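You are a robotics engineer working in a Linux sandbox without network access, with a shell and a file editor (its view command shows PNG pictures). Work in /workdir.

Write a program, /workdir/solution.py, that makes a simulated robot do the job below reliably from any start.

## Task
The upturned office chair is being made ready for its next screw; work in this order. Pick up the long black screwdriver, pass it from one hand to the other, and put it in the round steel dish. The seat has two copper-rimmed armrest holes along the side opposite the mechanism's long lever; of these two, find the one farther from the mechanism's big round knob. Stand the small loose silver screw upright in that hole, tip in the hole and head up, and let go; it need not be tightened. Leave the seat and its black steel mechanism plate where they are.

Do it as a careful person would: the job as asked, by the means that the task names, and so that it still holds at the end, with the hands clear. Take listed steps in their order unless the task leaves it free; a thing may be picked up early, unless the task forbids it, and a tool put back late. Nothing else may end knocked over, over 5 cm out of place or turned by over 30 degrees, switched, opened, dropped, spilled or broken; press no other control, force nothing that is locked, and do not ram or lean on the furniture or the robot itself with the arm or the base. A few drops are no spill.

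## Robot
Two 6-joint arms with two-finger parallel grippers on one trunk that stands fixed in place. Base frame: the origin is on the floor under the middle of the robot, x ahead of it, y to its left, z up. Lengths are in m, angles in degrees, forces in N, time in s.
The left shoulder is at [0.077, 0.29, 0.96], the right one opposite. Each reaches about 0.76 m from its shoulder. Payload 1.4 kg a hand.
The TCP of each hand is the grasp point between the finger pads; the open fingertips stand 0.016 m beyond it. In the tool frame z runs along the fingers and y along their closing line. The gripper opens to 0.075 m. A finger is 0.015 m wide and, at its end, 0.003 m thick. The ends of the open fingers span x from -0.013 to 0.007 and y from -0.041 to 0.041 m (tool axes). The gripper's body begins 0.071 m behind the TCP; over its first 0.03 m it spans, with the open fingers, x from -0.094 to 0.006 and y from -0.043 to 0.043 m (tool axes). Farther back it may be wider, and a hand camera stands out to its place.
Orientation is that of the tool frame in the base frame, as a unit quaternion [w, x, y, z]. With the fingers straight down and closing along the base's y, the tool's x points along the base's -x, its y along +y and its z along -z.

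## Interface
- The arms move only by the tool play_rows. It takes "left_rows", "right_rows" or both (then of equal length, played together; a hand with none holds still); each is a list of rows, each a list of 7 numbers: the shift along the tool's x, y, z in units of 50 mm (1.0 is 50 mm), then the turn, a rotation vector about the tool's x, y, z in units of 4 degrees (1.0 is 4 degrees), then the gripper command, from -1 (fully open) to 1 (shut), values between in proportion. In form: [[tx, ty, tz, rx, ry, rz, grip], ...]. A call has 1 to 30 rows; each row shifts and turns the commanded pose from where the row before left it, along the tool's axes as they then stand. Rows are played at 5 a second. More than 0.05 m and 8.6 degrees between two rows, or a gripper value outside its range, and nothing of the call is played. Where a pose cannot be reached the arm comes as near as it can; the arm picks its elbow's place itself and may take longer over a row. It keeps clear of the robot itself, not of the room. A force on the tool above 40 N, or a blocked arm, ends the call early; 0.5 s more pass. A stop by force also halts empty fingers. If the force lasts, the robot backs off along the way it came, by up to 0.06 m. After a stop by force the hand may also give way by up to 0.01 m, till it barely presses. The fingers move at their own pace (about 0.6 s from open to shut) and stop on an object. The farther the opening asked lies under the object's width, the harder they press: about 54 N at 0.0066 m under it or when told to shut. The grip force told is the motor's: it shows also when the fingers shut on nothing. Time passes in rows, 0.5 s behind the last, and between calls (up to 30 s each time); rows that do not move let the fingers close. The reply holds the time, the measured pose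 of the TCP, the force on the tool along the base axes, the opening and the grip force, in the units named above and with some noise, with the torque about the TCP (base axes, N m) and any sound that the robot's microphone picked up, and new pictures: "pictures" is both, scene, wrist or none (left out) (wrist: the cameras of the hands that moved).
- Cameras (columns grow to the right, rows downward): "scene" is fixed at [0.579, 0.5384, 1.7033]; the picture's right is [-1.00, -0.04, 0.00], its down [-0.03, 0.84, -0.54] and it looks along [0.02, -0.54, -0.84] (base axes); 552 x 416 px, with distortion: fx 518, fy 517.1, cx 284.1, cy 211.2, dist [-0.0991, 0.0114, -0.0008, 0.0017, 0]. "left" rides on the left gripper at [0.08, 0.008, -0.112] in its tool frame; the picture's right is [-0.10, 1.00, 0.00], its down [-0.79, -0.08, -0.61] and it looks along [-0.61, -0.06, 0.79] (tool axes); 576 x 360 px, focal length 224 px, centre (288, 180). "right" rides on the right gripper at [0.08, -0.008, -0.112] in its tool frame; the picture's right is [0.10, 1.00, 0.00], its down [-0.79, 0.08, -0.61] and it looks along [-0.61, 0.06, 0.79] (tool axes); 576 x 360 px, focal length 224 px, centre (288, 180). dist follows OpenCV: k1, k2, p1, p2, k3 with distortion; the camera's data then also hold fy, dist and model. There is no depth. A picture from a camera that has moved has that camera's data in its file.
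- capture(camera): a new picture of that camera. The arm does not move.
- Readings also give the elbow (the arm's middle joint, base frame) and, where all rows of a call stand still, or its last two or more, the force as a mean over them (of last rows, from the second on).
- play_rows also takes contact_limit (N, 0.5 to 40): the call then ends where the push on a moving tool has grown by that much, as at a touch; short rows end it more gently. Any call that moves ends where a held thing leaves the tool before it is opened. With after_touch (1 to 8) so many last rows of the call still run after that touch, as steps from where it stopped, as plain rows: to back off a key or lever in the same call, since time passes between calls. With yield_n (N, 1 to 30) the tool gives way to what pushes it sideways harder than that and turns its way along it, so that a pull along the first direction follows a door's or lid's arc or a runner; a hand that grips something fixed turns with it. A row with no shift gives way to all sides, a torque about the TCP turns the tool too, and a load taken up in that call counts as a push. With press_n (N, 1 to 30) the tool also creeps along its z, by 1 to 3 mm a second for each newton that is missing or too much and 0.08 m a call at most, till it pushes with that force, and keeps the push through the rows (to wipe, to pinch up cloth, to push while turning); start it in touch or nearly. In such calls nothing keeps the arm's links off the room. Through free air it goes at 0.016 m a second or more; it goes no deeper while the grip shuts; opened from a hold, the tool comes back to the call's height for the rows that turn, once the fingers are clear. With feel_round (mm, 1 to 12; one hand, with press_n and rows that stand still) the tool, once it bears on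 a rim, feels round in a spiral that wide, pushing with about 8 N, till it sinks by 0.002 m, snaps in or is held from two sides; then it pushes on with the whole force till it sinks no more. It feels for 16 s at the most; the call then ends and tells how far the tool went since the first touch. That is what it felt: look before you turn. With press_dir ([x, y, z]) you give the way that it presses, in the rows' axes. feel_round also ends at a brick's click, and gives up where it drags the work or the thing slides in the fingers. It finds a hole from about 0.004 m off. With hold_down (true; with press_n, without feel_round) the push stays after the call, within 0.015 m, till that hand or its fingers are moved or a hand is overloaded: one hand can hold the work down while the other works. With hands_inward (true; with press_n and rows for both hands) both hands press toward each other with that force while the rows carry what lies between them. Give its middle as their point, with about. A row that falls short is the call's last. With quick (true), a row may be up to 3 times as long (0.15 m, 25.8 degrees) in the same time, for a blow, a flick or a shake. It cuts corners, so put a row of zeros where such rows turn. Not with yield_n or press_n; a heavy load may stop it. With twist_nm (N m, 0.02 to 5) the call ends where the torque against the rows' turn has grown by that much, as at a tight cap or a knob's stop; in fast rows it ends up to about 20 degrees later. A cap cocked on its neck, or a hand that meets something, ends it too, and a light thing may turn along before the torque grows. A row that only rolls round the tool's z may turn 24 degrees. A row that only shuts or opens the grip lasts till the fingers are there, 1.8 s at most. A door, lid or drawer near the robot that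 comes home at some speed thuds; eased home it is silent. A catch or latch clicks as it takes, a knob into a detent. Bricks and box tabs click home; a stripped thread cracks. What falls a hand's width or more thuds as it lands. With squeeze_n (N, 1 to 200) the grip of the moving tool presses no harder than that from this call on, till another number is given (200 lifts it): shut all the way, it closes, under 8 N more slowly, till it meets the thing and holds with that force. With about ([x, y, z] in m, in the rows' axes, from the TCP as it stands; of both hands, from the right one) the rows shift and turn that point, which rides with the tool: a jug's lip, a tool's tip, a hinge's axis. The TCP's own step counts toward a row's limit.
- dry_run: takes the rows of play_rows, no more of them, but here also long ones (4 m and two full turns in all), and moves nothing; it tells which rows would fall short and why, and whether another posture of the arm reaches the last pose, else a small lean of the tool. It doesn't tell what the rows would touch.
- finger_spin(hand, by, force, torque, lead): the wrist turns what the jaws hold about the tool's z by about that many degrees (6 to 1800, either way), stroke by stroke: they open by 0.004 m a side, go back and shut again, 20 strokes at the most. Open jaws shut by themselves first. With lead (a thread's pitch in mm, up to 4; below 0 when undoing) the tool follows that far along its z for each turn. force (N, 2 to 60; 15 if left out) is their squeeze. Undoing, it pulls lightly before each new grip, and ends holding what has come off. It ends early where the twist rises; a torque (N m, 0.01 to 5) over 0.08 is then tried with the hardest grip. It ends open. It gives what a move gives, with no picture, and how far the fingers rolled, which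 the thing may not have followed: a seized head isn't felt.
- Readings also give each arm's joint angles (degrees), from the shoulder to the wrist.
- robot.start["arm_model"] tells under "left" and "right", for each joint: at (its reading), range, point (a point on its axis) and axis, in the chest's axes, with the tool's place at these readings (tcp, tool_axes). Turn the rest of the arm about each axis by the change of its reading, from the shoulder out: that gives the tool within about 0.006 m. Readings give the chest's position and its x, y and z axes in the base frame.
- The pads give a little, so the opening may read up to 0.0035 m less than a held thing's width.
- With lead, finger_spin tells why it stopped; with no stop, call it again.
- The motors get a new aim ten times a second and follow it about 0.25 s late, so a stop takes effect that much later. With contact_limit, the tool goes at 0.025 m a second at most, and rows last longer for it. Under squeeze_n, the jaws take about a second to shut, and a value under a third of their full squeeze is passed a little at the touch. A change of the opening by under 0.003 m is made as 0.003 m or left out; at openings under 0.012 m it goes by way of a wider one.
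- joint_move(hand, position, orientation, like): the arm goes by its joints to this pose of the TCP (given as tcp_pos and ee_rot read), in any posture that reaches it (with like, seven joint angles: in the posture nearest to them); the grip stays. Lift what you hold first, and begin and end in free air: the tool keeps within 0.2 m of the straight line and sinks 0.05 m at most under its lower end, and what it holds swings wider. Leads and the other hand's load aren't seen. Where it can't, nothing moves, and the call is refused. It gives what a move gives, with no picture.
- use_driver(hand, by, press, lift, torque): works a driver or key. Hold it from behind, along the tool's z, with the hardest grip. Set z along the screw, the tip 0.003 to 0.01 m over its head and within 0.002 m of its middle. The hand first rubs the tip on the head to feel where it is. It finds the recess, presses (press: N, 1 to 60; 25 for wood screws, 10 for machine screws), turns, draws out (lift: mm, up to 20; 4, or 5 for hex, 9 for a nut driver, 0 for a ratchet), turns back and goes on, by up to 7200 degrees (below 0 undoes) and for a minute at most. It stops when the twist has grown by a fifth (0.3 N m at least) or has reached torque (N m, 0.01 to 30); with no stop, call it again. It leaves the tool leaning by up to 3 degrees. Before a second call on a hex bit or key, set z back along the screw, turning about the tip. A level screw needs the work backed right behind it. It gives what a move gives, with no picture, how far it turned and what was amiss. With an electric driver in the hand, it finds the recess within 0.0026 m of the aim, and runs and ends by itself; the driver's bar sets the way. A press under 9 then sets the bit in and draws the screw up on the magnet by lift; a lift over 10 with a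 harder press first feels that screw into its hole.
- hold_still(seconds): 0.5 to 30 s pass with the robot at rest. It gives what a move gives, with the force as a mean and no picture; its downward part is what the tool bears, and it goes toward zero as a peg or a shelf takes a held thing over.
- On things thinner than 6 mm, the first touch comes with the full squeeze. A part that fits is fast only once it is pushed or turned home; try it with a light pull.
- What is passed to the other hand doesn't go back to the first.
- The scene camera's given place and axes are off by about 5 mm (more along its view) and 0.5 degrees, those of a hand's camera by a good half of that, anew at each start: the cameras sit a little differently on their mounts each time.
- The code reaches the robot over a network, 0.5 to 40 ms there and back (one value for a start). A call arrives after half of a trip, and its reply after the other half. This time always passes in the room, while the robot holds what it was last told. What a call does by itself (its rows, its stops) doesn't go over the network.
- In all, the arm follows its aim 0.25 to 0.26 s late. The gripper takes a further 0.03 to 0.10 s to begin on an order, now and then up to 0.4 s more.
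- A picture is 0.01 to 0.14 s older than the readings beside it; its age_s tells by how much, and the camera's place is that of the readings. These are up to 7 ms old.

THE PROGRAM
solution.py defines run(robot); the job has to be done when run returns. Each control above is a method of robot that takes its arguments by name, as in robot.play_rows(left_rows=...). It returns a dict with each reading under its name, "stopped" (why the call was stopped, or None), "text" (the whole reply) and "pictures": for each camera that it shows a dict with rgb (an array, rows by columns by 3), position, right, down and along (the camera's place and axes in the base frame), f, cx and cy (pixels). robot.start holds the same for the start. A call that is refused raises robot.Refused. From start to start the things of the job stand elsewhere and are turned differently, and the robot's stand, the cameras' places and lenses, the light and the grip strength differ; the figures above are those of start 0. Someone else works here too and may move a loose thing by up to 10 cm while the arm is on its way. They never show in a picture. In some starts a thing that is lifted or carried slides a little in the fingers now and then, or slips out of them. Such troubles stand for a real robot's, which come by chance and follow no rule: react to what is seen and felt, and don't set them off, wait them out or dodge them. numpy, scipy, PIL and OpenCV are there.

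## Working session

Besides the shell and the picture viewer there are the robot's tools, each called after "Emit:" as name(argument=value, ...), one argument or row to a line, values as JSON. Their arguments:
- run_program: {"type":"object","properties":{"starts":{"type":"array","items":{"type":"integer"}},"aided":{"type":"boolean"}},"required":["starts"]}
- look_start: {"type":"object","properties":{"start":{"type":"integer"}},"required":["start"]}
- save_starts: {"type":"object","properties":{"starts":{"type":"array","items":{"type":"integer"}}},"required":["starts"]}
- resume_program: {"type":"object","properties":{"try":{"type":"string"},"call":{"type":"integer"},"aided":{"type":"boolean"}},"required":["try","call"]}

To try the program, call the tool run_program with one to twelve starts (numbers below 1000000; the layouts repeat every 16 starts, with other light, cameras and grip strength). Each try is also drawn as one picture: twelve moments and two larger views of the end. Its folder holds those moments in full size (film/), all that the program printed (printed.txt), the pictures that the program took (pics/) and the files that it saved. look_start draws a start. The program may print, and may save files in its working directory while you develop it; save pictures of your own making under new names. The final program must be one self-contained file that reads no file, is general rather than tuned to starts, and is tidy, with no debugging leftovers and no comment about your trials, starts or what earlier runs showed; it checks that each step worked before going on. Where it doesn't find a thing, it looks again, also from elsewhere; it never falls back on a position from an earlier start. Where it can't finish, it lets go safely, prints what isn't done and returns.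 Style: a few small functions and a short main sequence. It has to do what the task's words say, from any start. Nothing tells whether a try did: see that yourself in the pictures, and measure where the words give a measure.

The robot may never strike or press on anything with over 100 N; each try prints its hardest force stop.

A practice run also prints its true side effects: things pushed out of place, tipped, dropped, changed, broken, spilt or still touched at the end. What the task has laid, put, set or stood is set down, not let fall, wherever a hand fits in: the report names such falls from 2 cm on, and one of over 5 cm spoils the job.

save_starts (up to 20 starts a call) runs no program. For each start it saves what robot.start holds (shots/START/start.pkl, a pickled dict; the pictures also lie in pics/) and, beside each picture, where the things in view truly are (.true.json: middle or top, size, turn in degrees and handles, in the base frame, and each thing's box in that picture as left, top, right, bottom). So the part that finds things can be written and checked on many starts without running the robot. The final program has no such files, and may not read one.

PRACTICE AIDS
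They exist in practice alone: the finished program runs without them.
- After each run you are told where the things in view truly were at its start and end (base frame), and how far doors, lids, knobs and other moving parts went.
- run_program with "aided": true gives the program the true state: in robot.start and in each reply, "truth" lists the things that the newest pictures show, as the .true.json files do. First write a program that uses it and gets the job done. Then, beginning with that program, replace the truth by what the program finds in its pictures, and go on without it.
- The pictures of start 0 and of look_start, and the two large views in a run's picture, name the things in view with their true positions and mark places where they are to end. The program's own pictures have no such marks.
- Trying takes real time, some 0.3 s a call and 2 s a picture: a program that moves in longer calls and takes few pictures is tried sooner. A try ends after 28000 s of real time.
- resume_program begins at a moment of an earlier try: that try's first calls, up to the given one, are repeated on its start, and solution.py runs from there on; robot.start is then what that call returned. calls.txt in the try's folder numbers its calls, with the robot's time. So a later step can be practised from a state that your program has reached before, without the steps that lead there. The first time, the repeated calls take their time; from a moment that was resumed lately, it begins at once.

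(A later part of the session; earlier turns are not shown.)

```bash
cd /workdir; cat src/a_base.py src/b_parts.py src/c_view.py
```

```text
"""Upturned office chair: screwdriver into the dish by way of both hands, screw into its armrest hole.

The arms' readings are some degrees off, so every hand picture is matched against the marks on
the seat (copper rims, staples, plate screws) and the arm's calibration is updated from it.
Lengths are in metres and angles in radians; drawings of parts are given in millimetres.
"""
from collections import namedtuple
from functools import cached_property

import cv2
import numpy as np
from numpy.linalg import inv, norm
from scipy import ndimage
from scipy.spatial.transform import Rotation

MM, DEG = 0.001, np.pi / 180
X, Y, UP = np.eye(3)


class Failed(Exception):
    """A step could not be done."""


# ---------------------------------------------------------------- geometry

def rot(vector):
    """Rotation matrices of rotation vectors."""
    matrices = Rotation.from_rotvec(np.reshape(vector, (-1, 3))).as_matrix()
    return matrices.reshape(np.shape(vector) + (3,))


def rotvec(matrix):
    vectors = Rotation.from_matrix(np.reshape(matrix[..., :3, :3], (-1, 3, 3))).as_rotvec()
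    return vectors.reshape(matrix.shape[:-2] + (3,))


def frame(axes, origin):
    """4 x 4 poses. Like most helpers here, it takes stacks as well."""
    pose = np.zeros(np.broadcast_shapes(np.shape(axes)[:-2], np.shape(origin)[:-1]) + (4, 4))
    pose[..., :3, :3], pose[..., :3, 3], pose[..., 3, 3] = axes, origin, 1
    return pose


def shift(vector):
    return frame(np.eye(3), vector)


def turn(vector):
    return frame(rot(vector), np.zeros(3))


def origin(pose):
    return pose[..., :3, 3]


def carry(pose, points):
    """Points given in a pose's axes, in the outer axes."""
    points = np.asarray(points)
    moved = points @ np.swapaxes(pose[..., :3, :3], -1, -2)
    return moved + (origin(pose) if points.ndim == 1 else origin(pose)[..., None, :])


def unit(v):
    return v / norm(v, axis=-1, keepdims=True)


def along(axis, amounts):
    return np.multiply.outer(amounts, axis)


def level(angle):
    """Level unit vectors at these headings."""
    return along(X, np.cos(angle)) + along(Y, np.sin(angle))


def heading_of(v):
    return np.arctan2(v[..., 1], v[..., 0])


def hand_pose(place, heading, tilt):
    """Fingers leaning from straight down toward the heading, closing line level, camera below."""
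    return shift(place) @ turn(along(UP, heading)) @ turn(along(Y, np.pi - tilt))


def ring(radius, z=0.0, n=16):
    return radius * level(np.arange(n) * 2 * np.pi / n) + UP * z


def grid(*axes):
    return np.stack(np.meshgrid(*axes, indexing="ij"), -1).reshape(-1, len(axes))


def span(half, step):
    return np.arange(-round(half / step), round(half / step) + 1) * step


# ---------------------------------------------------------------- the parts

SEAT_Z = 0.82  # height of the seat's upturned underside on the bench

# The chair's own frame: origin in the middle of the seat's underside, x toward the lever.
HOLES = MM * np.array([[-193.3, 98, 0], [-193.9, -29.4, -0.6], [186.5, 96, 0], [187, -32.4, -1]])
RIMS = [  # outline of the copper round each hole
    [[13.6, 2.5], [8.4, 5.7], [-3, 9.3], [-7.4, 3.8], [-8.5, 0], [-8.1, -4.5], [-5.1, -6.8],
     [1.1, -8.3], [7.4, -4.7], [12.4, -0.5]],
    [[10.6, 0.6], [6.8, 5], [2.8, 8.4], [-0.4, 9.7], [-7.2, 5.2], [-8.4, -5.6], [-2.2, -7.9],
     [7.5, -5.7], [10.3, -1.6]],
    ring(11, n=8)[:, :2], ring(8, n=8)[:, :2]]
PLATE_SCREWS = MM * np.array([[-82, 115.8, 11.3], [-82.3, -94.2, 11.3], [68, 115.8, 5.5], [67.7, -94.5, 6]])
STAPLES = MM * np.array([  # both ends
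    [-204.4, 95.4, -206, 85], [-220.9, 54.2, -212.5, 47.8], [-219.4, -39.5, -212.6, -47.1],
    [-218.5, -117.2, -212.5, -126], [-222.5, 146.2, -213.7, 140.6], [-206.6, 205.2, -210.6, 195.6],
    [-136.1, 238.8, -146.9, 237.2], [-102.5, 249.2, -107.3, 240], [-28, 251.1, -37.8, 246.3],
    [6.9, 251, -4.1, 249.8], [45.4, 246.4, 35.4, 246]])
LEVER = MM * np.array([250, -10, 32])
KNOB = MM * np.array([-10, -68, 95])


def chair_marks():
    """Outlines of the small bright things that are fixed to the seat."""
    marks = [hole + MM * np.c_[rim, np.zeros(len(rim))] for hole, rim in zip(HOLES, RIMS)]
    marks += [head + MM * np.r_[ring(6.3, -2), ring(4, 2.5)] for head in PLATE_SCREWS]
    for x0, y0, x1, y1 in STAPLES:
        ends = np.array([[x0, y0, 0], [x1, y1, 0]])
        marks.append(np.concatenate([ends + p for p in MM * np.r_[ring(0.6, 0, 4), [UP * 0.6]]]))
    return marks


class Chair:
    def __init__(self, x, y, yaw):
        self.pose = frame(rot(UP * yaw), [x, y, SEAT_Z])
        self.marks = [carry(self.pose, mark) for mark in chair_marks()]

    def target_hole(self):
        """Of the holes opposite the lever, the one farther from the knob."""
        opposite = [hole for hole in HOLES if hole @ LEVER < 0]
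        return carry(self.pose, max(opposite, key=lambda hole: norm(hole - KNOB)))


def outline(*groups):
    """Sample points on the outline of a turned part. Each group is a list of circles (place along
    the axis, radius) and the outward directions wanted there (degrees from the axis)."""
    return np.array([[s * MM, r * MM, way * DEG] for circles, ways in groups for s, r in circles for way in ways])


BENCH_Z = 0.75
SIDES = (-90, 90)
DRIVER_LENGTH, HANDLE_RADIUS = 0.186, 0.015
HANDLE = outline(([(8, 14), (25, 15), (45, 15), (62, 14.3), (70, 12.8), (77, 11.2), (85, 9.7), (97, 11)], SIDES),
                 ([(1, 9)], (180,)), ([(3, 12)], (-135, 135)), ([(102, 9.5)], (-55, 55)),
                 ([(55, 15)], (-40, 40)), ([(20, 15)], (-140, 140)))
SHAFT = outline(([(s, 2.6) for s in range(112, 180, 9)], SIDES))
SHAFT_ENDS = outline(([(105, 0.01)], (180,)), ([(183, 0.01)], (0,)))
SCREW_LENGTH, FLANGE_AT, FLANGE_WIDTH = 0.021, 0.0166, 0.0132
SHANK = outline(([(1.5, 3), (4, 3), (7, 3)], SIDES), ([(0.3, 2.7)], (180, -145, 145)))
HEAD = outline(([(16.6, 6.6)], SIDES), ([(19.8, 4.2)], (-45, 45, 0)), ([(16, 6.6)], (-130, 130)))
SCREW = np.r_[SHANK, HEAD]
DISH_RADIUS, DISH_HEIGHT = 0.075, 0.043
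DISH_RIM = outline(([(43, 74.5)], range(0, 360, 10)))
DISH_FLOOR = outline(([(2, 25), (2, 45)], range(0, 360, 20)))

# A thing to be carried: balls that cover it (place along its axis, radius), the width of its grip,
# and the opening to reach round it with.
Part = namedtuple("Part", "name balls width opening")
DRIVER = Part("screwdriver", MM * np.array([[15, 15], [45, 15], [75, 13], [100, 10], [130, 4], [158, 4], [183, 4]]),
              0.032, 0.048)
LOOSE_SCREW = Part("screw", np.zeros((0, 2)), 0.0115, 0.032)

FINGER = MM * np.array([[2, 0, 15], [-3, 0, 15], [-12, 0, 8], [-22, 0, -20], [10, 0, -20], [6, 0, 8],
                        [3, 1.3, 16.5], [3, 3, 15], [8, 6.5, -20]])  # its end, the pad at y = 0


# ---------------------------------------------------------------- pictures

def camera_pose(picture):
    axes = np.array([picture[key] for key in ("right", "down", "along")]).T
    return frame(rot(rotvec(axes)), picture["position"])


class View:
    """A picture with its camera. The pose can be corrected by a twist about a pivot."""

    def __init__(self, picture, pivot, camera=None):
        self.rgb = picture["rgb"].astype(np.float32)
        self.gray = np.log(cv2.GaussianBlur(self.rgb.mean(2), (0, 0), 0.6) + 20)
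        self.focal = np.array([picture["f"], picture.get("fy", picture["f"])])
        self.centre = np.array([picture["cx"], picture["cy"]]) - 0.5
        self.dist = picture.get("dist")
        self.camera, self.pivot = camera_pose(picture) if camera is None else camera, pivot
        self.hidden, self.merit = np.zeros(self.gray.shape, np.uint8), 0
        self.correct(np.zeros(6))

    @cached_property
    def oddness(self):
        """How much each pixel differs from its surroundings: in brightness, either way, or by being redder."""
        smooth = cv2.GaussianBlur(self.rgb, (0, 0), 0.6)
        ratio = np.log((smooth + 20) / (cv2.medianBlur(np.uint8(smooth.round()), 35) + 20.0))
        return 0.4 * np.tanh((np.abs(ratio.mean(2)) + 3 * np.maximum(ratio[..., 0] - ratio[..., 2], 0)) / 0.25)

    def correct(self, twist):
        pose = frame(rot(twist[:3]), self.pivot + twist[3:]) @ shift(-self.pivot) @ self.camera
        self.twist, self.axes, self.pos = twist, pose[:3, :3], origin(pose)

    def project(self, points):
        local = (points - self.pos) @ self.axes
        xy = local[..., :2] / np.maximum(local[..., 2:], 1e-3)
        if self.dist is not None:
            k1, k2, p1, p2, k3 = self.dist
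            x, y = xy[..., 0], xy[..., 1]
            r2 = np.minimum(x * x + y * y, 1.5)
            k = 1 + r2 * (k1 + r2 * (k2 + r2 * k3))
            xy = np.stack([x * k + 2 * p1 * x * y + p2 * (r2 + 2 * x * x),
                           y * k + 2 * p2 * x * y + p1 * (r2 + 2 * y * y)], -1)
        return xy * self.focal + self.centre

    def at_height(self, pixels, z):
        """Where the rays through these pixels come down to a height (far off, if they rise)."""
        rays = np.c_[(pixels - self.centre) / self.focal, np.ones(len(pixels))]
        for _ in range(0 if self.dist is None else 6):
            rays[:, :2] += (pixels - self.project(self.pos + rays @ self.axes.T)) / self.focal
        rays = rays @ self.axes.T
        return self.pos + rays * (z - self.pos[2]) / np.minimum(rays[:, 2:], -1e-3)

    def sample(self, image, points, outside=np.nan):
        """The image's values at these points of the room."""
        uv = self.project(points)
        where = [uv[..., 1], uv[..., 0]]
        values = ndimage.map_coordinates(image, where, order=1, cval=outside)
        return np.where(ndimage.map_coordinates(self.hidden, where, order=0), outside, values)

    def hide(self, parts):
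        """Mark what these convex parts cover as not to be used."""
        for part in parts:
            pixels = np.clip(self.project(part), -3000, 3000)
            cv2.fillConvexPoly(self.hidden, cv2.convexHull(np.int32(pixels.round())), 1)

    def sees(self, points):
        return np.isfinite(self.sample(self.gray, points))

    def pixel_jacobian(self, points):
        """How the points' pixels change with the twist."""
        twist, before, columns = self.twist, self.project(points), []
        for step in np.eye(6) * 1e-5:
            self.correct(twist + step)
            columns.append((self.project(points) - before) / 1e-5)
        self.correct(twist)
        return np.stack(columns, -1)


def silhouette(outlines, corner, size, blur=0.8):
    """Soft mask of the convex hulls of some pixel outlines, in a window."""
    fine = np.zeros((size[1] * 4, size[0] * 4), np.uint8)
    for outline in outlines:
        hull = cv2.convexHull(np.int32(((outline - corner + 0.5) * 8 - 0.5).round()))
        finer = np.zeros((size[1] * 8, size[0] * 8), np.uint8)
        cv2.fillConvexPoly(finer, hull, 255)
        fine = np.maximum(fine, cv2.resize(finer, fine.shape[::-1], interpolation=cv2.INTER_AREA))
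    mask = cv2.resize(fine.astype(np.float32) / 255, tuple(size), interpolation=cv2.INTER_AREA)
    return cv2.GaussianBlur(mask, (0, 0), blur)


def match(view, parts, reach, least=0.55, tone=1, crop=None):
    """Where a bright (tone 1) or dark (-1) shape of convex parts, cropped to some points, shows
    within `reach` pixels of where it is expected: (correlation, shift in pixels), best first."""
    image = tone * view.gray
    outlines = [view.project(part) for part in parts]
    pixels = np.concatenate(outlines) if crop is None else view.project(crop)
    corner = np.floor(pixels.min(0)).astype(int) - 4
    size = np.ceil(pixels.max(0)).astype(int) + 5 - corner
    low = np.maximum(corner - int(reach) - 1, 0)
    high = np.minimum(corner + size + int(reach) + 1, image.shape[::-1])
    if size.max() > 150 or (high - low < size + 2).any():
        return []
    shape = silhouette(outlines, corner, size)
    band = cv2.dilate(np.uint8(shape > 0.3 * shape.max()), np.ones((3, 3)), iterations=3)
    window = np.s_[low[1]:high[1], low[0]:high[0]]
    patch, weight = image[window] - image[window].mean(), band.astype(np.float32)
    shape = (shape - shape[band > 0].mean()) * weight
    total, squares, product, hidden = (
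        cv2.matchTemplate(a, b, cv2.TM_CCORR) for a, b in
        [(patch, weight), (patch ** 2, weight), (patch, shape), (np.float32(view.hidden[window]), weight)])
    spread = np.maximum(squares - total ** 2 / band.sum(), 0) + band.sum() * 0.03 ** 2
    score = np.where(hidden > 0.1 * band.sum(), 0, product / np.sqrt(spread * (shape ** 2).sum()))
    peaks = (score == ndimage.maximum_filter(score, 5)) & (score > least)
    found = []
    for y, x in np.argwhere(peaks[1:-1, 1:-1]) + 1:
        fraction = [vertex(*score[y, x - 1:x + 2]), vertex(*score[y - 1:y + 2, x])]
        found.append((score[y, x], low + [x, y] + fraction - corner))
    return sorted(found, key=lambda peak: -peak[0])[:5]


def vertex(before, peak, after):
    """Offset of the top of the parabola through three samples."""
    return 0.5 * (before - after) / min(before - 2 * peak + after, -1e-9)


def register(view, chair, covariance, spread=None, least=6):
    """Correct the view's pose, uncertain by this covariance, by the chair's marks. They are looked for
    within a spread of its present pose. Returns the new covariance and the merit of the match."""
    spread = covariance if spread is None else spread
    middles = np.array([mark.mean(0) for mark in chair.marks])
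    expected, slopes = view.project(middles), view.pixel_jacobian(middles)
    candidates = []
    for i, mark in enumerate(chair.marks):
        sight = unit(middles[i] - view.pos)
        reach = min(3.5 * np.sqrt(np.trace(slopes[i] @ spread @ slopes[i].T)) + 3, 70)
        flat = np.ptp(mark[:, 2]) < MM
        if sight @ view.axes[:, 2] > 0.5 and sight[2] < -0.06 * flat:
            candidates += [(i, score, shift, 0.5 if flat else 0.9) for score, shift in match(view, [mark], reach)]
    trials = [agreeing(seed, candidates, slopes, spread) for seed in candidates]
    merit, chosen = max(trials, key=lambda trial: trial[0], default=(0, []))
    if len(chosen) < 2 or merit < least:
        view.correct(np.zeros(6))
        return covariance, 0
    index = [c[0] for c in chosen]
    seen = expected[index] + [c[2] for c in chosen]
    weights = np.repeat([1 / c[3] for c in chosen], 2)
    for _ in range(4):
        error = (seen - view.project(middles[index])).ravel() * weights
        slope = view.pixel_jacobian(middles[index]).reshape(-1, 6) * weights[:, None]
        information = inv(covariance) + slope.T @ slope
        view.correct(view.twist + np.linalg.solve(information, slope.T @ error - inv(covariance) @ view.twist))
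    view.chosen = (index, seen, merit)  # DEV
    return inv(information), merit


def register_afresh(view, chair, covariance):
    """The same for a view that may be far off, so that the marks look different: many poses are tried."""
    best = (20, np.zeros(6), covariance, 0)
    for start in np.random.default_rng(0).multivariate_normal(np.zeros(6), 1.5 * covariance, 120):
        view.correct(start)
        left, merit = register(view, chair, covariance, covariance / 3, 3)
        if merit:
            left, merit = register(view, chair, covariance, 4 * left)
            odds = merit - 0.5 * view.twist @ inv(covariance) @ view.twist
            best = max(best, (odds, view.twist, left, merit), key=lambda guess: guess[0])
    view.correct(best[1])
    return best[2:]


def agreeing(seed, candidates, slopes, covariance):
    """Grow a set of mark sightings that one pose explains, from a seed: (log likelihood, set)."""
    twist, merit, chosen, rest = np.zeros(6), 0.0, [], [seed]
    while rest:
        slope = slopes[[c[0] for c in rest]]
        noise = np.array([(c[3] ** 2 + (0.04 * norm(c[2])) ** 2) for c in rest])
        spread = slope @ covariance @ slope.transpose(0, 2, 1) + noise[:, None, None] * np.eye(2)
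        miss = np.array([c[2] for c in rest]) - slope @ twist
        distance = np.einsum("ni,nij,nj->n", miss, inv(spread), miss)
        gain = 12 * np.array([c[1] for c in rest]) - 3 - 0.5 * (distance + np.log(np.linalg.det(spread)))
        k = int(np.argmax(np.where(distance < 14, gain, -np.inf)))
        if distance[k] >= 14 or (chosen and gain[k] < -1):
            break
        kalman = covariance @ slope[k].T @ inv(spread[k])
        twist, covariance = twist + kalman @ miss[k], covariance - kalman @ slope[k] @ covariance
        merit += gain[k]
        chosen.append(rest[k])
        rest = [c for c in candidates if all(c[0] != other[0] for other in chosen)]
    return merit, chosen
```

```bash
cd /workdir; cat src/d_find.py src/e_arm.py
```

```text
# ---------------------------------------------------------------- finding things

SCENE_COVARIANCE = np.diag([0.01] * 3 + [0.008] * 3) ** 2


def find_chair(picture):
    """Search the scene picture for the pattern of holes and plate screws round a dark mechanism.
    Returns the chair and the twist that makes the scene camera agree with it."""
    view = View(picture, np.array([0.75, -0.2, SEAT_Z]))
    opened = cv2.morphologyEx(view.gray, cv2.MORPH_OPEN, np.ones((13, 13)))
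    dark = opened < np.percentile(view.gray, 90) - 0.5
    spots = cv2.GaussianBlur(np.minimum(view.gray - opened, 0.9) * dark, (0, 0), 1.6)
    step, xs, ys = 0.003, np.arange(0.15, 1.4, 0.003), np.arange(-0.9, 0.6, 0.003)
    plane = grid(xs, ys, [SEAT_Z]).reshape(len(xs), len(ys), 3)
    holes, heads = (np.minimum(view.sample(spots, plane + UP * z, 0), 0.4) for z in (0, 0.008))
    plain = np.minimum(view.sample(spots + 0.3 * ~dark, plane, 0.3), 0.3)
    around = (HOLES[:, None] + ring(0.022, n=4)).reshape(-1, 3)
    guesses, edge = [], 85
    for yaw in np.radians(np.arange(0, 360, 1.5)):
        score = 0
        for layer, points, weight in (holes, HOLES, 1.5), (heads, PLATE_SCREWS, 1), (plain, around, -0.5):
            for i, j, _ in np.int32((points @ rot(UP * yaw).T / step).round()) + edge:
                score = score + weight * layer[i:i + len(xs) - 2 * edge, j:j + len(ys) - 2 * edge]
        i, j = np.unravel_index(score.argmax(), score.shape)
        guesses.append((score[i, j], xs[i + edge], ys[j + edge], yaw))
    best = (20, None, None)
    for _, x, y, yaw in sorted(guesses, reverse=True)[:8]:
        for _ in range(2):
            chair = Chair(x, y, yaw)
            view = View(picture, origin(chair.pose))
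            merit = register(view, chair, SCENE_COVARIANCE)[1]
            yaw -= view.twist[2]
        best = max(best, (merit, chair, view.twist), key=lambda guess: guess[0])
    return best[1:]


def axis_frame(start, axis):
    """The pose of a turned part: x along its axis, y level, z down."""
    side = unit(np.cross(axis, UP + 1e-6 * X))
    return frame(np.stack([axis, side, np.cross(axis, side)], -1), start)


def direction(heading, slope):
    return level(heading) * np.cos(slope)[..., None] + along(UP, np.sin(slope))


def contrast(view, poses, samples, pixels=1.2, image=None):
    """How much brighter a turned part is just inside its outline than just outside, from -1 to 1,
    for each guess of its pose and each sample. It is 0 where the view does not show it."""
    s, radius, way = samples.T[..., None]
    axis = poses[:, None, :3, 0]
    middle = origin(poses)[:, None] + s * axis
    sight = middle - view.pos
    side = unit(np.cross(axis, sight))
    normal = np.cross(unit(sight), side) * np.cos(way) + side * np.sin(way)
    edge = middle + radius * unit(normal - (normal * axis).sum(-1, keepdims=True) * axis)
    step = normal * norm(sight, axis=-1, keepdims=True) * pixels / view.focal[0]
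    image = view.gray if image is None else image
    rise = view.sample(image, edge - step) - view.sample(image, edge + step)
    return np.nan_to_num(np.tanh(rise / 0.18))


def large_enough(view, poses, size, pixels):
    """1 where a thing of this size covers so many pixels; less where it is smaller."""
    return np.minimum(size * view.focal[0] / norm(origin(poses) - view.pos, axis=-1) / pixels, 1)


def driver_fit(view, poses):
    """A thin line with two ends, and a handle that is darker than most of what is behind it."""
    shaft = np.abs(contrast(view, poses, SHAFT, 1.5).reshape(len(poses), -1, 2).mean(-1)).mean(-1)
    ends, handle = np.abs(contrast(view, poses, SHAFT_ENDS, 2.5)).mean(-1), contrast(view, poses, HANDLE, 1.5)
    fit = 0.45 * shaft + 0.15 * ends + 0.4 * np.maximum(-handle, 0.6 * handle).mean(-1)
    return fit * large_enough(view, poses, 2 * HANDLE_RADIUS, 16)


def screw_fit(view, poses):
    return contrast(view, poses, SCREW).mean(-1) * large_enough(view, poses, FLANGE_WIDTH, 10)


def lying_fit(view, poses):
    """A lying screw mirrors both the light and the dark seat, so it is told by its oddness."""
    return contrast(view, poses, SCREW, 1.8, view.oddness).mean(-1) * large_enough(view, poses, FLANGE_WIDTH, 10)


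def shape_fit(view, poses):
    """The screw's fit whether it is brighter or darker than what is behind it."""
    return np.abs(contrast(view, poses, SCREW)).mean(-1)


def head_fit(view, poses):
    return contrast(view, poses, HEAD).mean(-1)


def dish_fit(view, poses):
    """A sharp rim round a smooth floor."""
    rim, floor = (np.abs(contrast(view, poses, samples)).mean(-1) for samples in (DISH_RIM, DISH_FLOOR))
    return rim - 0.5 * floor


def search(merit, guesses, spread, keep=160):
    """The best of many guesses, improved by random trials round the best ones; and its merit."""
    if not len(guesses):
        raise Failed("the pictures show nothing")
    random, scores = np.random.default_rng(0), merit(guesses)
    for scale in 0.75 ** np.arange(9):
        best = np.argsort(-scores)[:max(int(keep * scale ** 1.5), 6)]
        trials = np.repeat(guesses[best], 10, 0)
        trials = trials + random.normal(size=trials.shape) * spread * scale
        guesses, scores = np.r_[guesses[best], trials], np.r_[scores[best], merit(trials)]
    return guesses[scores.argmax()], scores.max()


def refit(fit, views, pose, about, spread):
    """Adjust a pose to the views by a twist (spread in mm and degrees) in the frame `about`.
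    Returns the new pose and its mean fit."""
    spread = np.array(spread) * np.repeat([MM, DEG], 3)

    def moved(g):
        return about @ frame(rot((g * spread)[..., 3:]), (g * spread)[..., :3]) @ inv(about) @ pose

    def merit(g):
        return sum(fit(view, moved(g)) for view in views) - 0.012 * (g ** 2).sum(1)

    guesses = np.random.default_rng(0).normal(size=(1500, 6)) * np.linspace(0, 2, 1500)[:, None]
    best = moved(search(merit, guesses, 0.4, 60)[0])
    return best, np.mean([fit(view, best[None])[0] for view in views])


def glints(views, z, inside):
    """Places at this height, within a region, where a view shows something small and bright."""
    found = []
    for view in views:
        gray = cv2.GaussianBlur(view.gray, (0, 0), 0.7)
        raised = gray - cv2.morphologyEx(gray, cv2.MORPH_OPEN, np.ones((15, 15)))
        peaks = (raised > 0.15) & (gray == ndimage.maximum_filter(gray, 3)) & (view.hidden == 0)
        places = view.at_height(np.argwhere(peaks)[np.argsort(-raised[peaks])][:, ::-1], z)
        found.append(places[inside(places)][:400])
    return np.concatenate(found)


def find_lying(fit, views, inside, height, slope, stations):
    """The best pose of a thing that lies within a region, and the sum of its fits. The first of
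    these stations of its axis is bright and at this height; all of them are within the region."""
    def poses(g):
        return axis_frame(g[..., :3], direction(g[..., 3], np.array(slope))) @ shift(-stations[0] * X)

    def merit(g):
        return sum(fit(view, poses(g)) for view in views) * inside(carry(poses(g), along(X, stations))).all(-1)

    places, headings = glints(views, height, inside), np.arange(0, 360, 6) * DEG
    guesses = np.c_[np.repeat(places, len(headings), 0), np.tile(headings, len(places))]
    best, fits = search(merit, guesses, [0.004, 0.004, 0, 3 * DEG])
    return poses(best), fits


def find_standing(fit, views, places):
    """The best pose of a thing that stands near one of the places, and the sum of its fits."""
    best, merit = search(lambda g: sum(fit(view, axis_frame(g, UP)) for view in views), places, [0.003, 0.003, 0])
    return axis_frame(best, UP), merit


# ---------------------------------------------------------------- the room

def box_distance(gaps):
    """Signed distance from a box, given the gaps along its axes."""
    return norm(np.maximum(gaps, 0), axis=-1) + np.minimum(gaps.max(-1), 0)


class Room:
    """What the arms have to keep clear of: the seat, its star of legs, and boxes in the chair's frame."""

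    def __init__(self, robot):
        self.robot, picture = robot, robot.start["pictures"]["scene"]
        for _ in range(3):
            self.chair, self.twist = find_chair(picture)
            if self.chair:
                break
            picture = robot.capture(camera="scene")["pictures"]["scene"]
        else:
            raise Failed("the chair is not to be seen")
        self.boxes = {"bench": ([-0.23, -2, -1], [2, 2, -0.07]),
                      "mechanism": ([-0.088, -0.11, 0], [0.08, 0.13, 0.03]),
                      "column": ([-0.04, -0.1, 0], [0.02, 0.05, 0.33])}
        self.add("robot", grid([-0.1, 0.16], [-0.38, 0.38], [0, 0.96]))

    def look(self):
        """A new picture from the scene camera."""
        view = View(self.robot.capture(camera="scene")["pictures"]["scene"], origin(self.chair.pose))
        view.correct(self.twist)
        return view

    def beyond_seat(self, places):
        """How far places are outside the seat's rounded outline, seen from above."""
        return box_distance(np.abs(carry(inv(self.chair.pose), places)[..., :2]) - [0.15, 0.178]) - 0.08

    def on_seat(self, places):
        """Which places are over the seat's near half and not over the mechanism."""
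        local = carry(inv(self.chair.pose), places)[..., :2]
        free = (np.abs(local - [-0.004, 0.01]) > [0.07, 0.115]).any(-1)
        return free & (local[..., 0] < 0.07) & (self.beyond_seat(places) < 0)

    def add(self, name, points, margin=0.0):
        local = carry(inv(self.chair.pose), points)
        self.boxes[name] = local.min(0) - margin, local.max(0) + margin

    def distance(self, points, without=()):
        local = carry(inv(self.chair.pose), points)
        radius = norm(local[..., :2] - [-0.01, 0.019], axis=-1)
        gaps = [np.stack([radius - 0.378, 0.305 + 0.2 * radius - local[..., 2]], -1),
                np.stack([self.beyond_seat(points), local[..., 2] - MM], -1)]
        gaps += [np.maximum(low - local, local - high)
                 for name, (low, high) in self.boxes.items() if name not in without]
        return np.min([box_distance(gap) for gap in gaps], 0)


# ---------------------------------------------------------------- the arms

JOINTS = [0, 1, 3, 4, 5, 6]  # the third of the seven readings belongs to no joint
SHOULDER = np.eye(6)[1]
OPEN = 0.075
HAND_BALLS = MM * np.array([  # x, y, z, radius in the tool's axes
    [-44, 0, -166, 42], [-44, 0, -130, 48], [-66, 18, -88, 32], [-66, -18, -88, 32], [-20, 18, -80, 30],
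    [-20, -18, -80, 30], [40, 0, -112, 12], [80, 0, -112, 17]])
FINGER_BALL = MM * np.array([-10, 4, -35, 20])
FOREARM = np.array([[0, 0], *np.linspace([0.06, 0.23], [1, 0], 6)])  # balls along and above its joints' line
FOREARM_RADII = MM * np.array([40, 50, 52, 46, 40, 40, 40])
PLAY = 0.14 * DEG  # half the first joint's backlash; gravity takes up that of the others
FRICTION = DEG * np.array([0.32, 1.0, 0.4, 0.35, 0.25, 0.15])  # how far each joint trails its aim
# Spread of the calibration: six joint offsets, a shift of the stand, a twist of the tool.
CALIBRATION_SPREAD = np.r_[DEG * np.array([0.8, 0.8, 1, 2, 2, 3.5]), MM * np.array([10, 10, 3]),
                           [0.5 * DEG] * 3, [1.5 * MM] * 3]


def damped(slope, error, damping):
    """The damped least-squares step that takes an error away."""
    wide = np.swapaxes(slope, -1, -2)
    return np.linalg.solve(wide @ slope + damping * np.eye(6), wide @ error[..., None])[..., 0]


class Linkage:
    """The arm's kinematics as its motors read them."""

    def __init__(self, model, chest):
        self.rest = np.radians(model["at"])[JOINTS]
        self.low, self.high = np.radians(model["range"])[JOINTS].T
        self.low[2] = 18 * DEG  # the elbow stays on this side of straight
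        self.points = np.array(model["point"])[JOINTS] + chest
        self.axes = unit(np.array(model["axis"])[JOINTS])
        self.tool = frame(rot(rotvec(np.array(model["tool_axes"]).T)), np.add(model["tcp"], chest))

    def forward(self, q):
        """The tool's pose, the joints' points and the Jacobian (turn, shift)."""
        links = shift(self.points) @ turn(self.axes * (q - self.rest)[..., None]) @ shift(-self.points)
        pose, points, axes = np.eye(4), [], []
        for i in range(6):
            pose = pose @ links[..., i, :, :]
            points.append(carry(pose, self.points[i]))
            axes.append(pose[..., :3, :3] @ self.axes[i])
        pose, points, axes = pose @ self.tool, np.stack(points, -2), np.stack(axes, -2)
        screws = np.concatenate([axes, np.cross(axes, origin(pose)[..., None, :] - points)], -1)
        return pose, points, np.swapaxes(screws, -1, -2)

    def inverse(self, goal, q=None, straightest=None):
        """Joint angles for the poses, and whether they get there."""
        if q is None:
            q = DEG * np.array([0, 45, 70, 20, 90, 0]) + along(
                np.eye(6)[0], heading_of(origin(goal) - self.points[0]))
        weights = np.array([0.2, 0.2, 0.2, 1, 1, 1])
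        low = np.where(np.arange(6) == 2, straightest or self.low, self.low)
        for _ in range(25):
            pose, _, jacobian = self.forward(q)
            error = weights * np.concatenate([rotvec(goal @ inv(pose)), origin(goal) - origin(pose)], -1)
            if np.abs(error).max() < 1e-6:
                break
            slope = weights[:, None] * jacobian
            step = damped(slope, error, 2e-5)
            pinned = (q <= low) & (step < 0) | (q >= self.high) & (step > 0)
            step = damped(slope * ~pinned[..., None, :], error, 2e-5)
            q = np.clip(q + step / np.maximum(1, np.abs(step).max(-1, keepdims=True) / 0.4), low, self.high)
        return q, norm(error, axis=-1) < 0.5 * MM


class Arm:
    """Moves one hand in the room's true coordinates, and keeps its calibration."""

    def __init__(self, robot, side, room):
        self.robot, self.side, self.room, self.other = robot, side, room, None
        self.outward = 1 if side == "left" else -1
        self.linkage = Linkage(robot.start["arm_model"][side], robot.start["chest position"])
        self.state = np.zeros(15)
        self.doubt()
        self.swivel = np.radians(robot.start[side + "_joint angles"][0])
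        self.read(robot.start)
        self.command, self.aim_q, self.seen_q, self.trail = self.reading, self.q, self.q, np.zeros(6)
        self.mount = inv(self.reading) @ camera_pose(robot.start["pictures"][side])
        self.opening, self.part, self.held = OPEN, None, None

    def read(self, reply):
        w, x, y, z = reply[self.side + "_ee_rot"]
        self.reading = frame(Rotation.from_quat([x, y, z, w]).as_matrix(), reply[self.side + "_tcp_pos"])
        self.motors = np.radians(reply[self.side + "_joint angles"])[JOINTS]
        self.q = self.linkage.inverse(self.reading, self.motors, 2 * DEG)[0]
        self.swivel = self.motors[0] = self.q[0] = np.clip(self.swivel, self.q[0] - PLAY, self.q[0] + PLAY)
        self.width = reply[self.side + "_grip_width"]
        return reply

    def doubt(self):
        """Treat the calibration as unknown."""
        self.covariance, self.calibrated = np.diag(CALIBRATION_SPREAD ** 2), False

    def slack(self):
        return frame(rot(self.state[9:12]), self.state[12:])

    def pose(self, q=None):
        """Where the tool truly is, now or at these readings."""
        pose = self.linkage.forward((self.q if q is None else q) + self.state[:6])[0]
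        return shift(self.state[6:9]) @ pose @ self.slack()

    def solve(self, goal, near=None):
        """The readings at which the tool truly has these poses, and whether it gets there."""
        goal = shift(-self.state[6:9]) @ goal @ inv(self.slack())
        q, reached = self.linkage.inverse(goal, None if near is None else near + self.state[:6])
        return q - self.state[:6], reached

    def picture(self):
        return self.play([self.aim_q], pictures="wrist")["pictures"][self.side]

    def look(self):
        """A picture from the hand, matched with the chair; this improves the calibration."""
        picture = self.picture()
        kept = np.r_[np.ones(9), np.full(6, 0.98 * np.exp(-norm(self.q - self.seen_q) / 0.8))]
        self.state, self.seen_q = kept * self.state, self.q
        self.covariance = np.outer(kept, kept) * self.covariance + np.diag((1 - kept ** 2) * CALIBRATION_SPREAD ** 2)
        pose = self.pose()
        slope = np.hstack([self.linkage.forward(self.q + self.state[:6])[2], np.eye(6)[:, 3:],
                           np.kron(np.eye(2), pose[:3, :3])])
        view = View(picture, origin(pose), pose @ self.mount)
        view.hide(self.fingers())
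        before = slope @ self.covariance @ slope.T
        after, view.merit = (register if self.calibrated else register_afresh)(view, self.room.chair, before)
        self.calibrated |= view.merit > 0
        view.marks_seen = round(view.merit)  # DEV
        gain = self.covariance @ slope.T @ inv(before)
        self.state = self.state + gain @ view.twist
        self.covariance = self.covariance - gain @ (before - after) @ gain.T
        view.after = after  # DEV
        getattr(self.robot, 'views', []).append(view); view.side = self.side; view.hand = self.pose()  # DEV
        return view

    def fingers(self):
        """Rough outlines of the two fingers, in the room."""
        outline = MM * np.array([[-8, 0, 17], [7, 0, 17], [11, 0, -20], [11, 0, -70], [-45, 0, -70], [-30, 0, -20]])
        thickness = 0.004 + 0.25 * (0.017 - outline[:, 2])
        return [carry(self.pose(), np.r_[outline + side * Y * (self.width / 2 - MM),
                                         outline + side * along(Y, self.width / 2 + thickness)])
                for side in (-1, 1)]

    def balls(self, q):
        """The hand, its load, the forearm and the wrist's motor as balls: centres and radii."""
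        finger = FINGER_BALL + [0, self.width / 2, 0, 0]
        hand = np.r_[HAND_BALLS, [finger, finger * [1, -1, 1, 1]]]
        if self.part:
            hand = np.r_[hand, np.c_[carry(self.held, along(X, self.part.balls[:, 0])), self.part.balls[:, 1]]]
        _, joints, jacobian = self.linkage.forward(q + self.state[:6])
        elbow, wrist, yaw = np.moveaxis(joints + self.state[6:9], -2, 0)[2:5, ..., None, :]
        forearm = elbow + FOREARM @ np.concatenate(
            [wrist - elbow, np.cross(wrist - elbow, jacobian[..., None, :3, 2])], -2)
        centres = carry(self.pose(q), hand[:, :3])
        motor = 1.75 * yaw - 0.75 * centres[..., :1, :]
        return np.concatenate([centres, forearm, motor], -2), np.r_[hand[:, 3], FOREARM_RADII, 0.04]

    def clearance(self, q, without=(), other_q=None):
        """Least distance of all but the fingertips from the room and from the other arm."""
        centres, radii = self.balls(q)
        others, other_radii = self.other.balls(self.other.q if other_q is None else other_q)
        apart = norm(centres[..., None, :] - others[..., None, :, :], axis=-1) - other_radii
        return (np.minimum(self.room.distance(centres, without), apart.min(-1)) - radii).min(-1)

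    def row(self, q):
        """The row to these joint angles, rounded as the robot rounds it, so that no error adds up."""
        step = inv(self.command) @ self.linkage.forward(q)[0]
        millimetres, degrees = np.round(origin(step) / MM, 1), np.round(rotvec(step) / DEG, 2)
        self.command = self.command @ frame(rot(degrees * DEG), millimetres * MM)
        self.swivel = np.clip(self.swivel, q[0] - 2 * FRICTION[0], q[0] + 2 * FRICTION[0])
        return np.r_[millimetres / 50, degrees / 4, 1 - 2 * self.opening / OPEN].tolist()

    def play(self, path, **options):
        """Command these joint angles, one set a row."""
        offset = self.aim_q - self.motors - self.trail
        for first in range(0, len(path), 30):
            rows = [self.row(q) for q in path[first:first + 30]]
            reply = self.read(self.robot.play_rows(**{self.side + "_rows": rows}, **options))
            if reply["stopped"] or "out of reach" in reply["text"]:
                note("SHORT", reply["stopped"], [v for k, v in reply.items() if "reach" in k])  # DEV
                self.command, self.aim_q, self.trail = self.reading, self.q, np.zeros(6)
                break
        else:
            self.aim_q, self.trail = path[-1], np.clip(path[-1] - self.motors - offset, -FRICTION, FRICTION)
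        if self.part and self.width < 0.002:
            name, self.part = self.part.name, None
            raise Failed(f"the {name} slipped out of the {self.side} hand")
        return reply

    def sweep(self, corners, pace=1.0, **options):
        """Go through joint-space corners, starting and ending gently."""
        fine = np.concatenate([np.linspace(a, b, 40) for a, b in zip([self.aim_q, *corners], corners)])
        poses = self.linkage.forward(fine)[0]
        steps = inv(poses[:-1]) @ poses[1:]
        effort = np.maximum(norm(origin(steps), axis=-1) / 0.025, norm(rotvec(steps), axis=-1) / (5.2 * DEG))
        done = np.r_[0, np.cumsum(effort + 1e-9)]
        ease = 0.5 - 0.5 * np.cos(np.linspace(0, np.pi, int(done[-1] / pace) + 3)[1:])
        path = np.stack([np.interp(ease * done[-1], done, joint) for joint in fine.T], -1)
        return self.play([*path, path[-1]], **options)

    def detour(self, end, random):
        """Joint angles to go by, so that the way to the end is short and clear. A load is kept low."""
        spread = np.linspace(0, 0.45, 400)[:, None] * random.normal(size=(400, 6))
        vias = self.q + random.uniform(0.1, 0.9, (400, 1)) * (end - self.q) + spread
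        vias = np.clip(vias, self.linkage.low + 0.05, self.linkage.high - 0.05)
        paths = np.concatenate([np.linspace(self.q, vias, 14), np.linspace(vias, end, 14)])
        tips = carry(self.pose(paths), [[0, side * self.width / 2, 0.012] for side in (-1, 1)])
        room = np.minimum(self.clearance(paths), self.room.distance(tips).min(-1) - 0.015)
        steps = norm(np.diff(paths, axis=0), axis=-1)
        high = np.maximum(tips[1:, :, 0, 2] - tips[[0, -1], 0, 0, 2].max(), 0) * bool(self.part)
        cost = (steps * (1 + (np.maximum(0.03 - room[1:], 0) / 0.008) ** 2 + (high / 0.02) ** 2)).sum(0)
        if room[2:-2, cost.argmin()].min() < 0.004: note(self.side, "TIGHT", room[:, cost.argmin()] / MM)  # DEV
        return vias[cost.argmin()]

    def travel(self, goal):
        """Go to a pose through free air. Each joint's aim leads it by its friction."""
        end, reached = self.solve(goal)
        random = np.random.default_rng(0)
        for _ in range(3 * reached):
            legs = np.array([self.q, self.detour(end, random), end])[[[0, 1], [1, 2]]]
            self.sweep(list((legs + FRICTION * np.tanh(np.diff(legs, axis=1) / (0.5 * DEG))).reshape(4, 6)))
            if norm(origin(self.pose() - goal)) < 0.035:
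                return
            self.relax()
        raise Failed(f"the {self.side} hand cannot reach where it has to go")

    def advance(self, step, **options):
        """Turn the joints by so much, allowing for their friction; idle joints are relaxed."""
        aim = self.aim_q + step + FRICTION * np.tanh(step / (0.06 * DEG)) - self.trail
        return self.sweep([np.clip(aim, self.linkage.low, self.linkage.high)], **options)

    def move(self, goal, **options):
        """Go straight to a pose nearby."""
        return self.advance(self.solve(goal, self.q)[0] - self.q, **options)

    def slopes(self, point):
        """How the tool turns and a point of it shifts with each joint."""
        pose, _, jacobian = self.linkage.forward(self.q + self.state[:6])
        return jacobian[:3], jacobian[3:] + np.cross(jacobian[:3].T, pose[:3, :3] @ point).T

    def fine_step(self, point, offset):
        """The joint step that shifts a point of the tool a little without the shoulder, which sticks most."""
        turns, shifts = self.slopes(point)
        return damped(np.r_[0.01 * turns, shifts] * (1 - SHOULDER), np.r_[0, 0, 0, offset], 2e-5)

    def settle(self, goal, within, tries=8, point=np.zeros(3), rested=False):
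        """Creep up on a pose till a point of the tool is within so many millimetres of its place.
        Rested, it has to stay there with the joints relaxed."""
        for _ in range(tries):
            miss = carry(goal, point) - carry(self.pose(), point)
            step = self.fine_step(point, miss)
            if norm(miss) > 0.012 or norm(rotvec(goal @ inv(self.pose(self.q + step)))) > 3 * DEG:
                self.move(goal)
            elif (np.abs(miss) > MM * np.array(within)).any():
                self.advance(0.8 * step)
            elif rested and (np.abs(self.trail) > FRICTION / 2).any():
                self.advance(np.zeros(6))
            else:
                return

    def nod(self, rise, point=np.zeros(3), pace=1.0):
        """Raise or lower a point of the tool by the shoulder alone, so that it takes a known way."""
        self.advance(SHOULDER * rise / (self.slopes(point)[1][2] @ SHOULDER), pace=pace)

    def relax(self):
        """Stop pushing on whatever the hand touches."""
        self.sweep([self.q])
        self.trail = np.zeros(6)

    def grip(self, opening, **options):
        self.opening = opening
        return self.play([self.aim_q] * 4, **options)

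    def ease(self, poses, without=(), other_q=None):
        """How comfortable these poses are: 0 with room to spare, below -1 out of the question."""
        q, reached = self.solve(poses)
        slack = np.minimum(q - self.linkage.low, self.linkage.high - q)
        cramped = np.maximum(1 - slack / (DEG * np.array([8, 8, 42, 10, 20, 10])), 0).max(-1)
        near = np.maximum(1 - self.clearance(q, without, other_q) / 0.03, 0)
        return np.where(reached, -(cramped / 0.52) ** 2 - (near / 0.87) ** 4, -100)

    def bearing(self, place):
        return heading_of(place - self.linkage.points[0])
```

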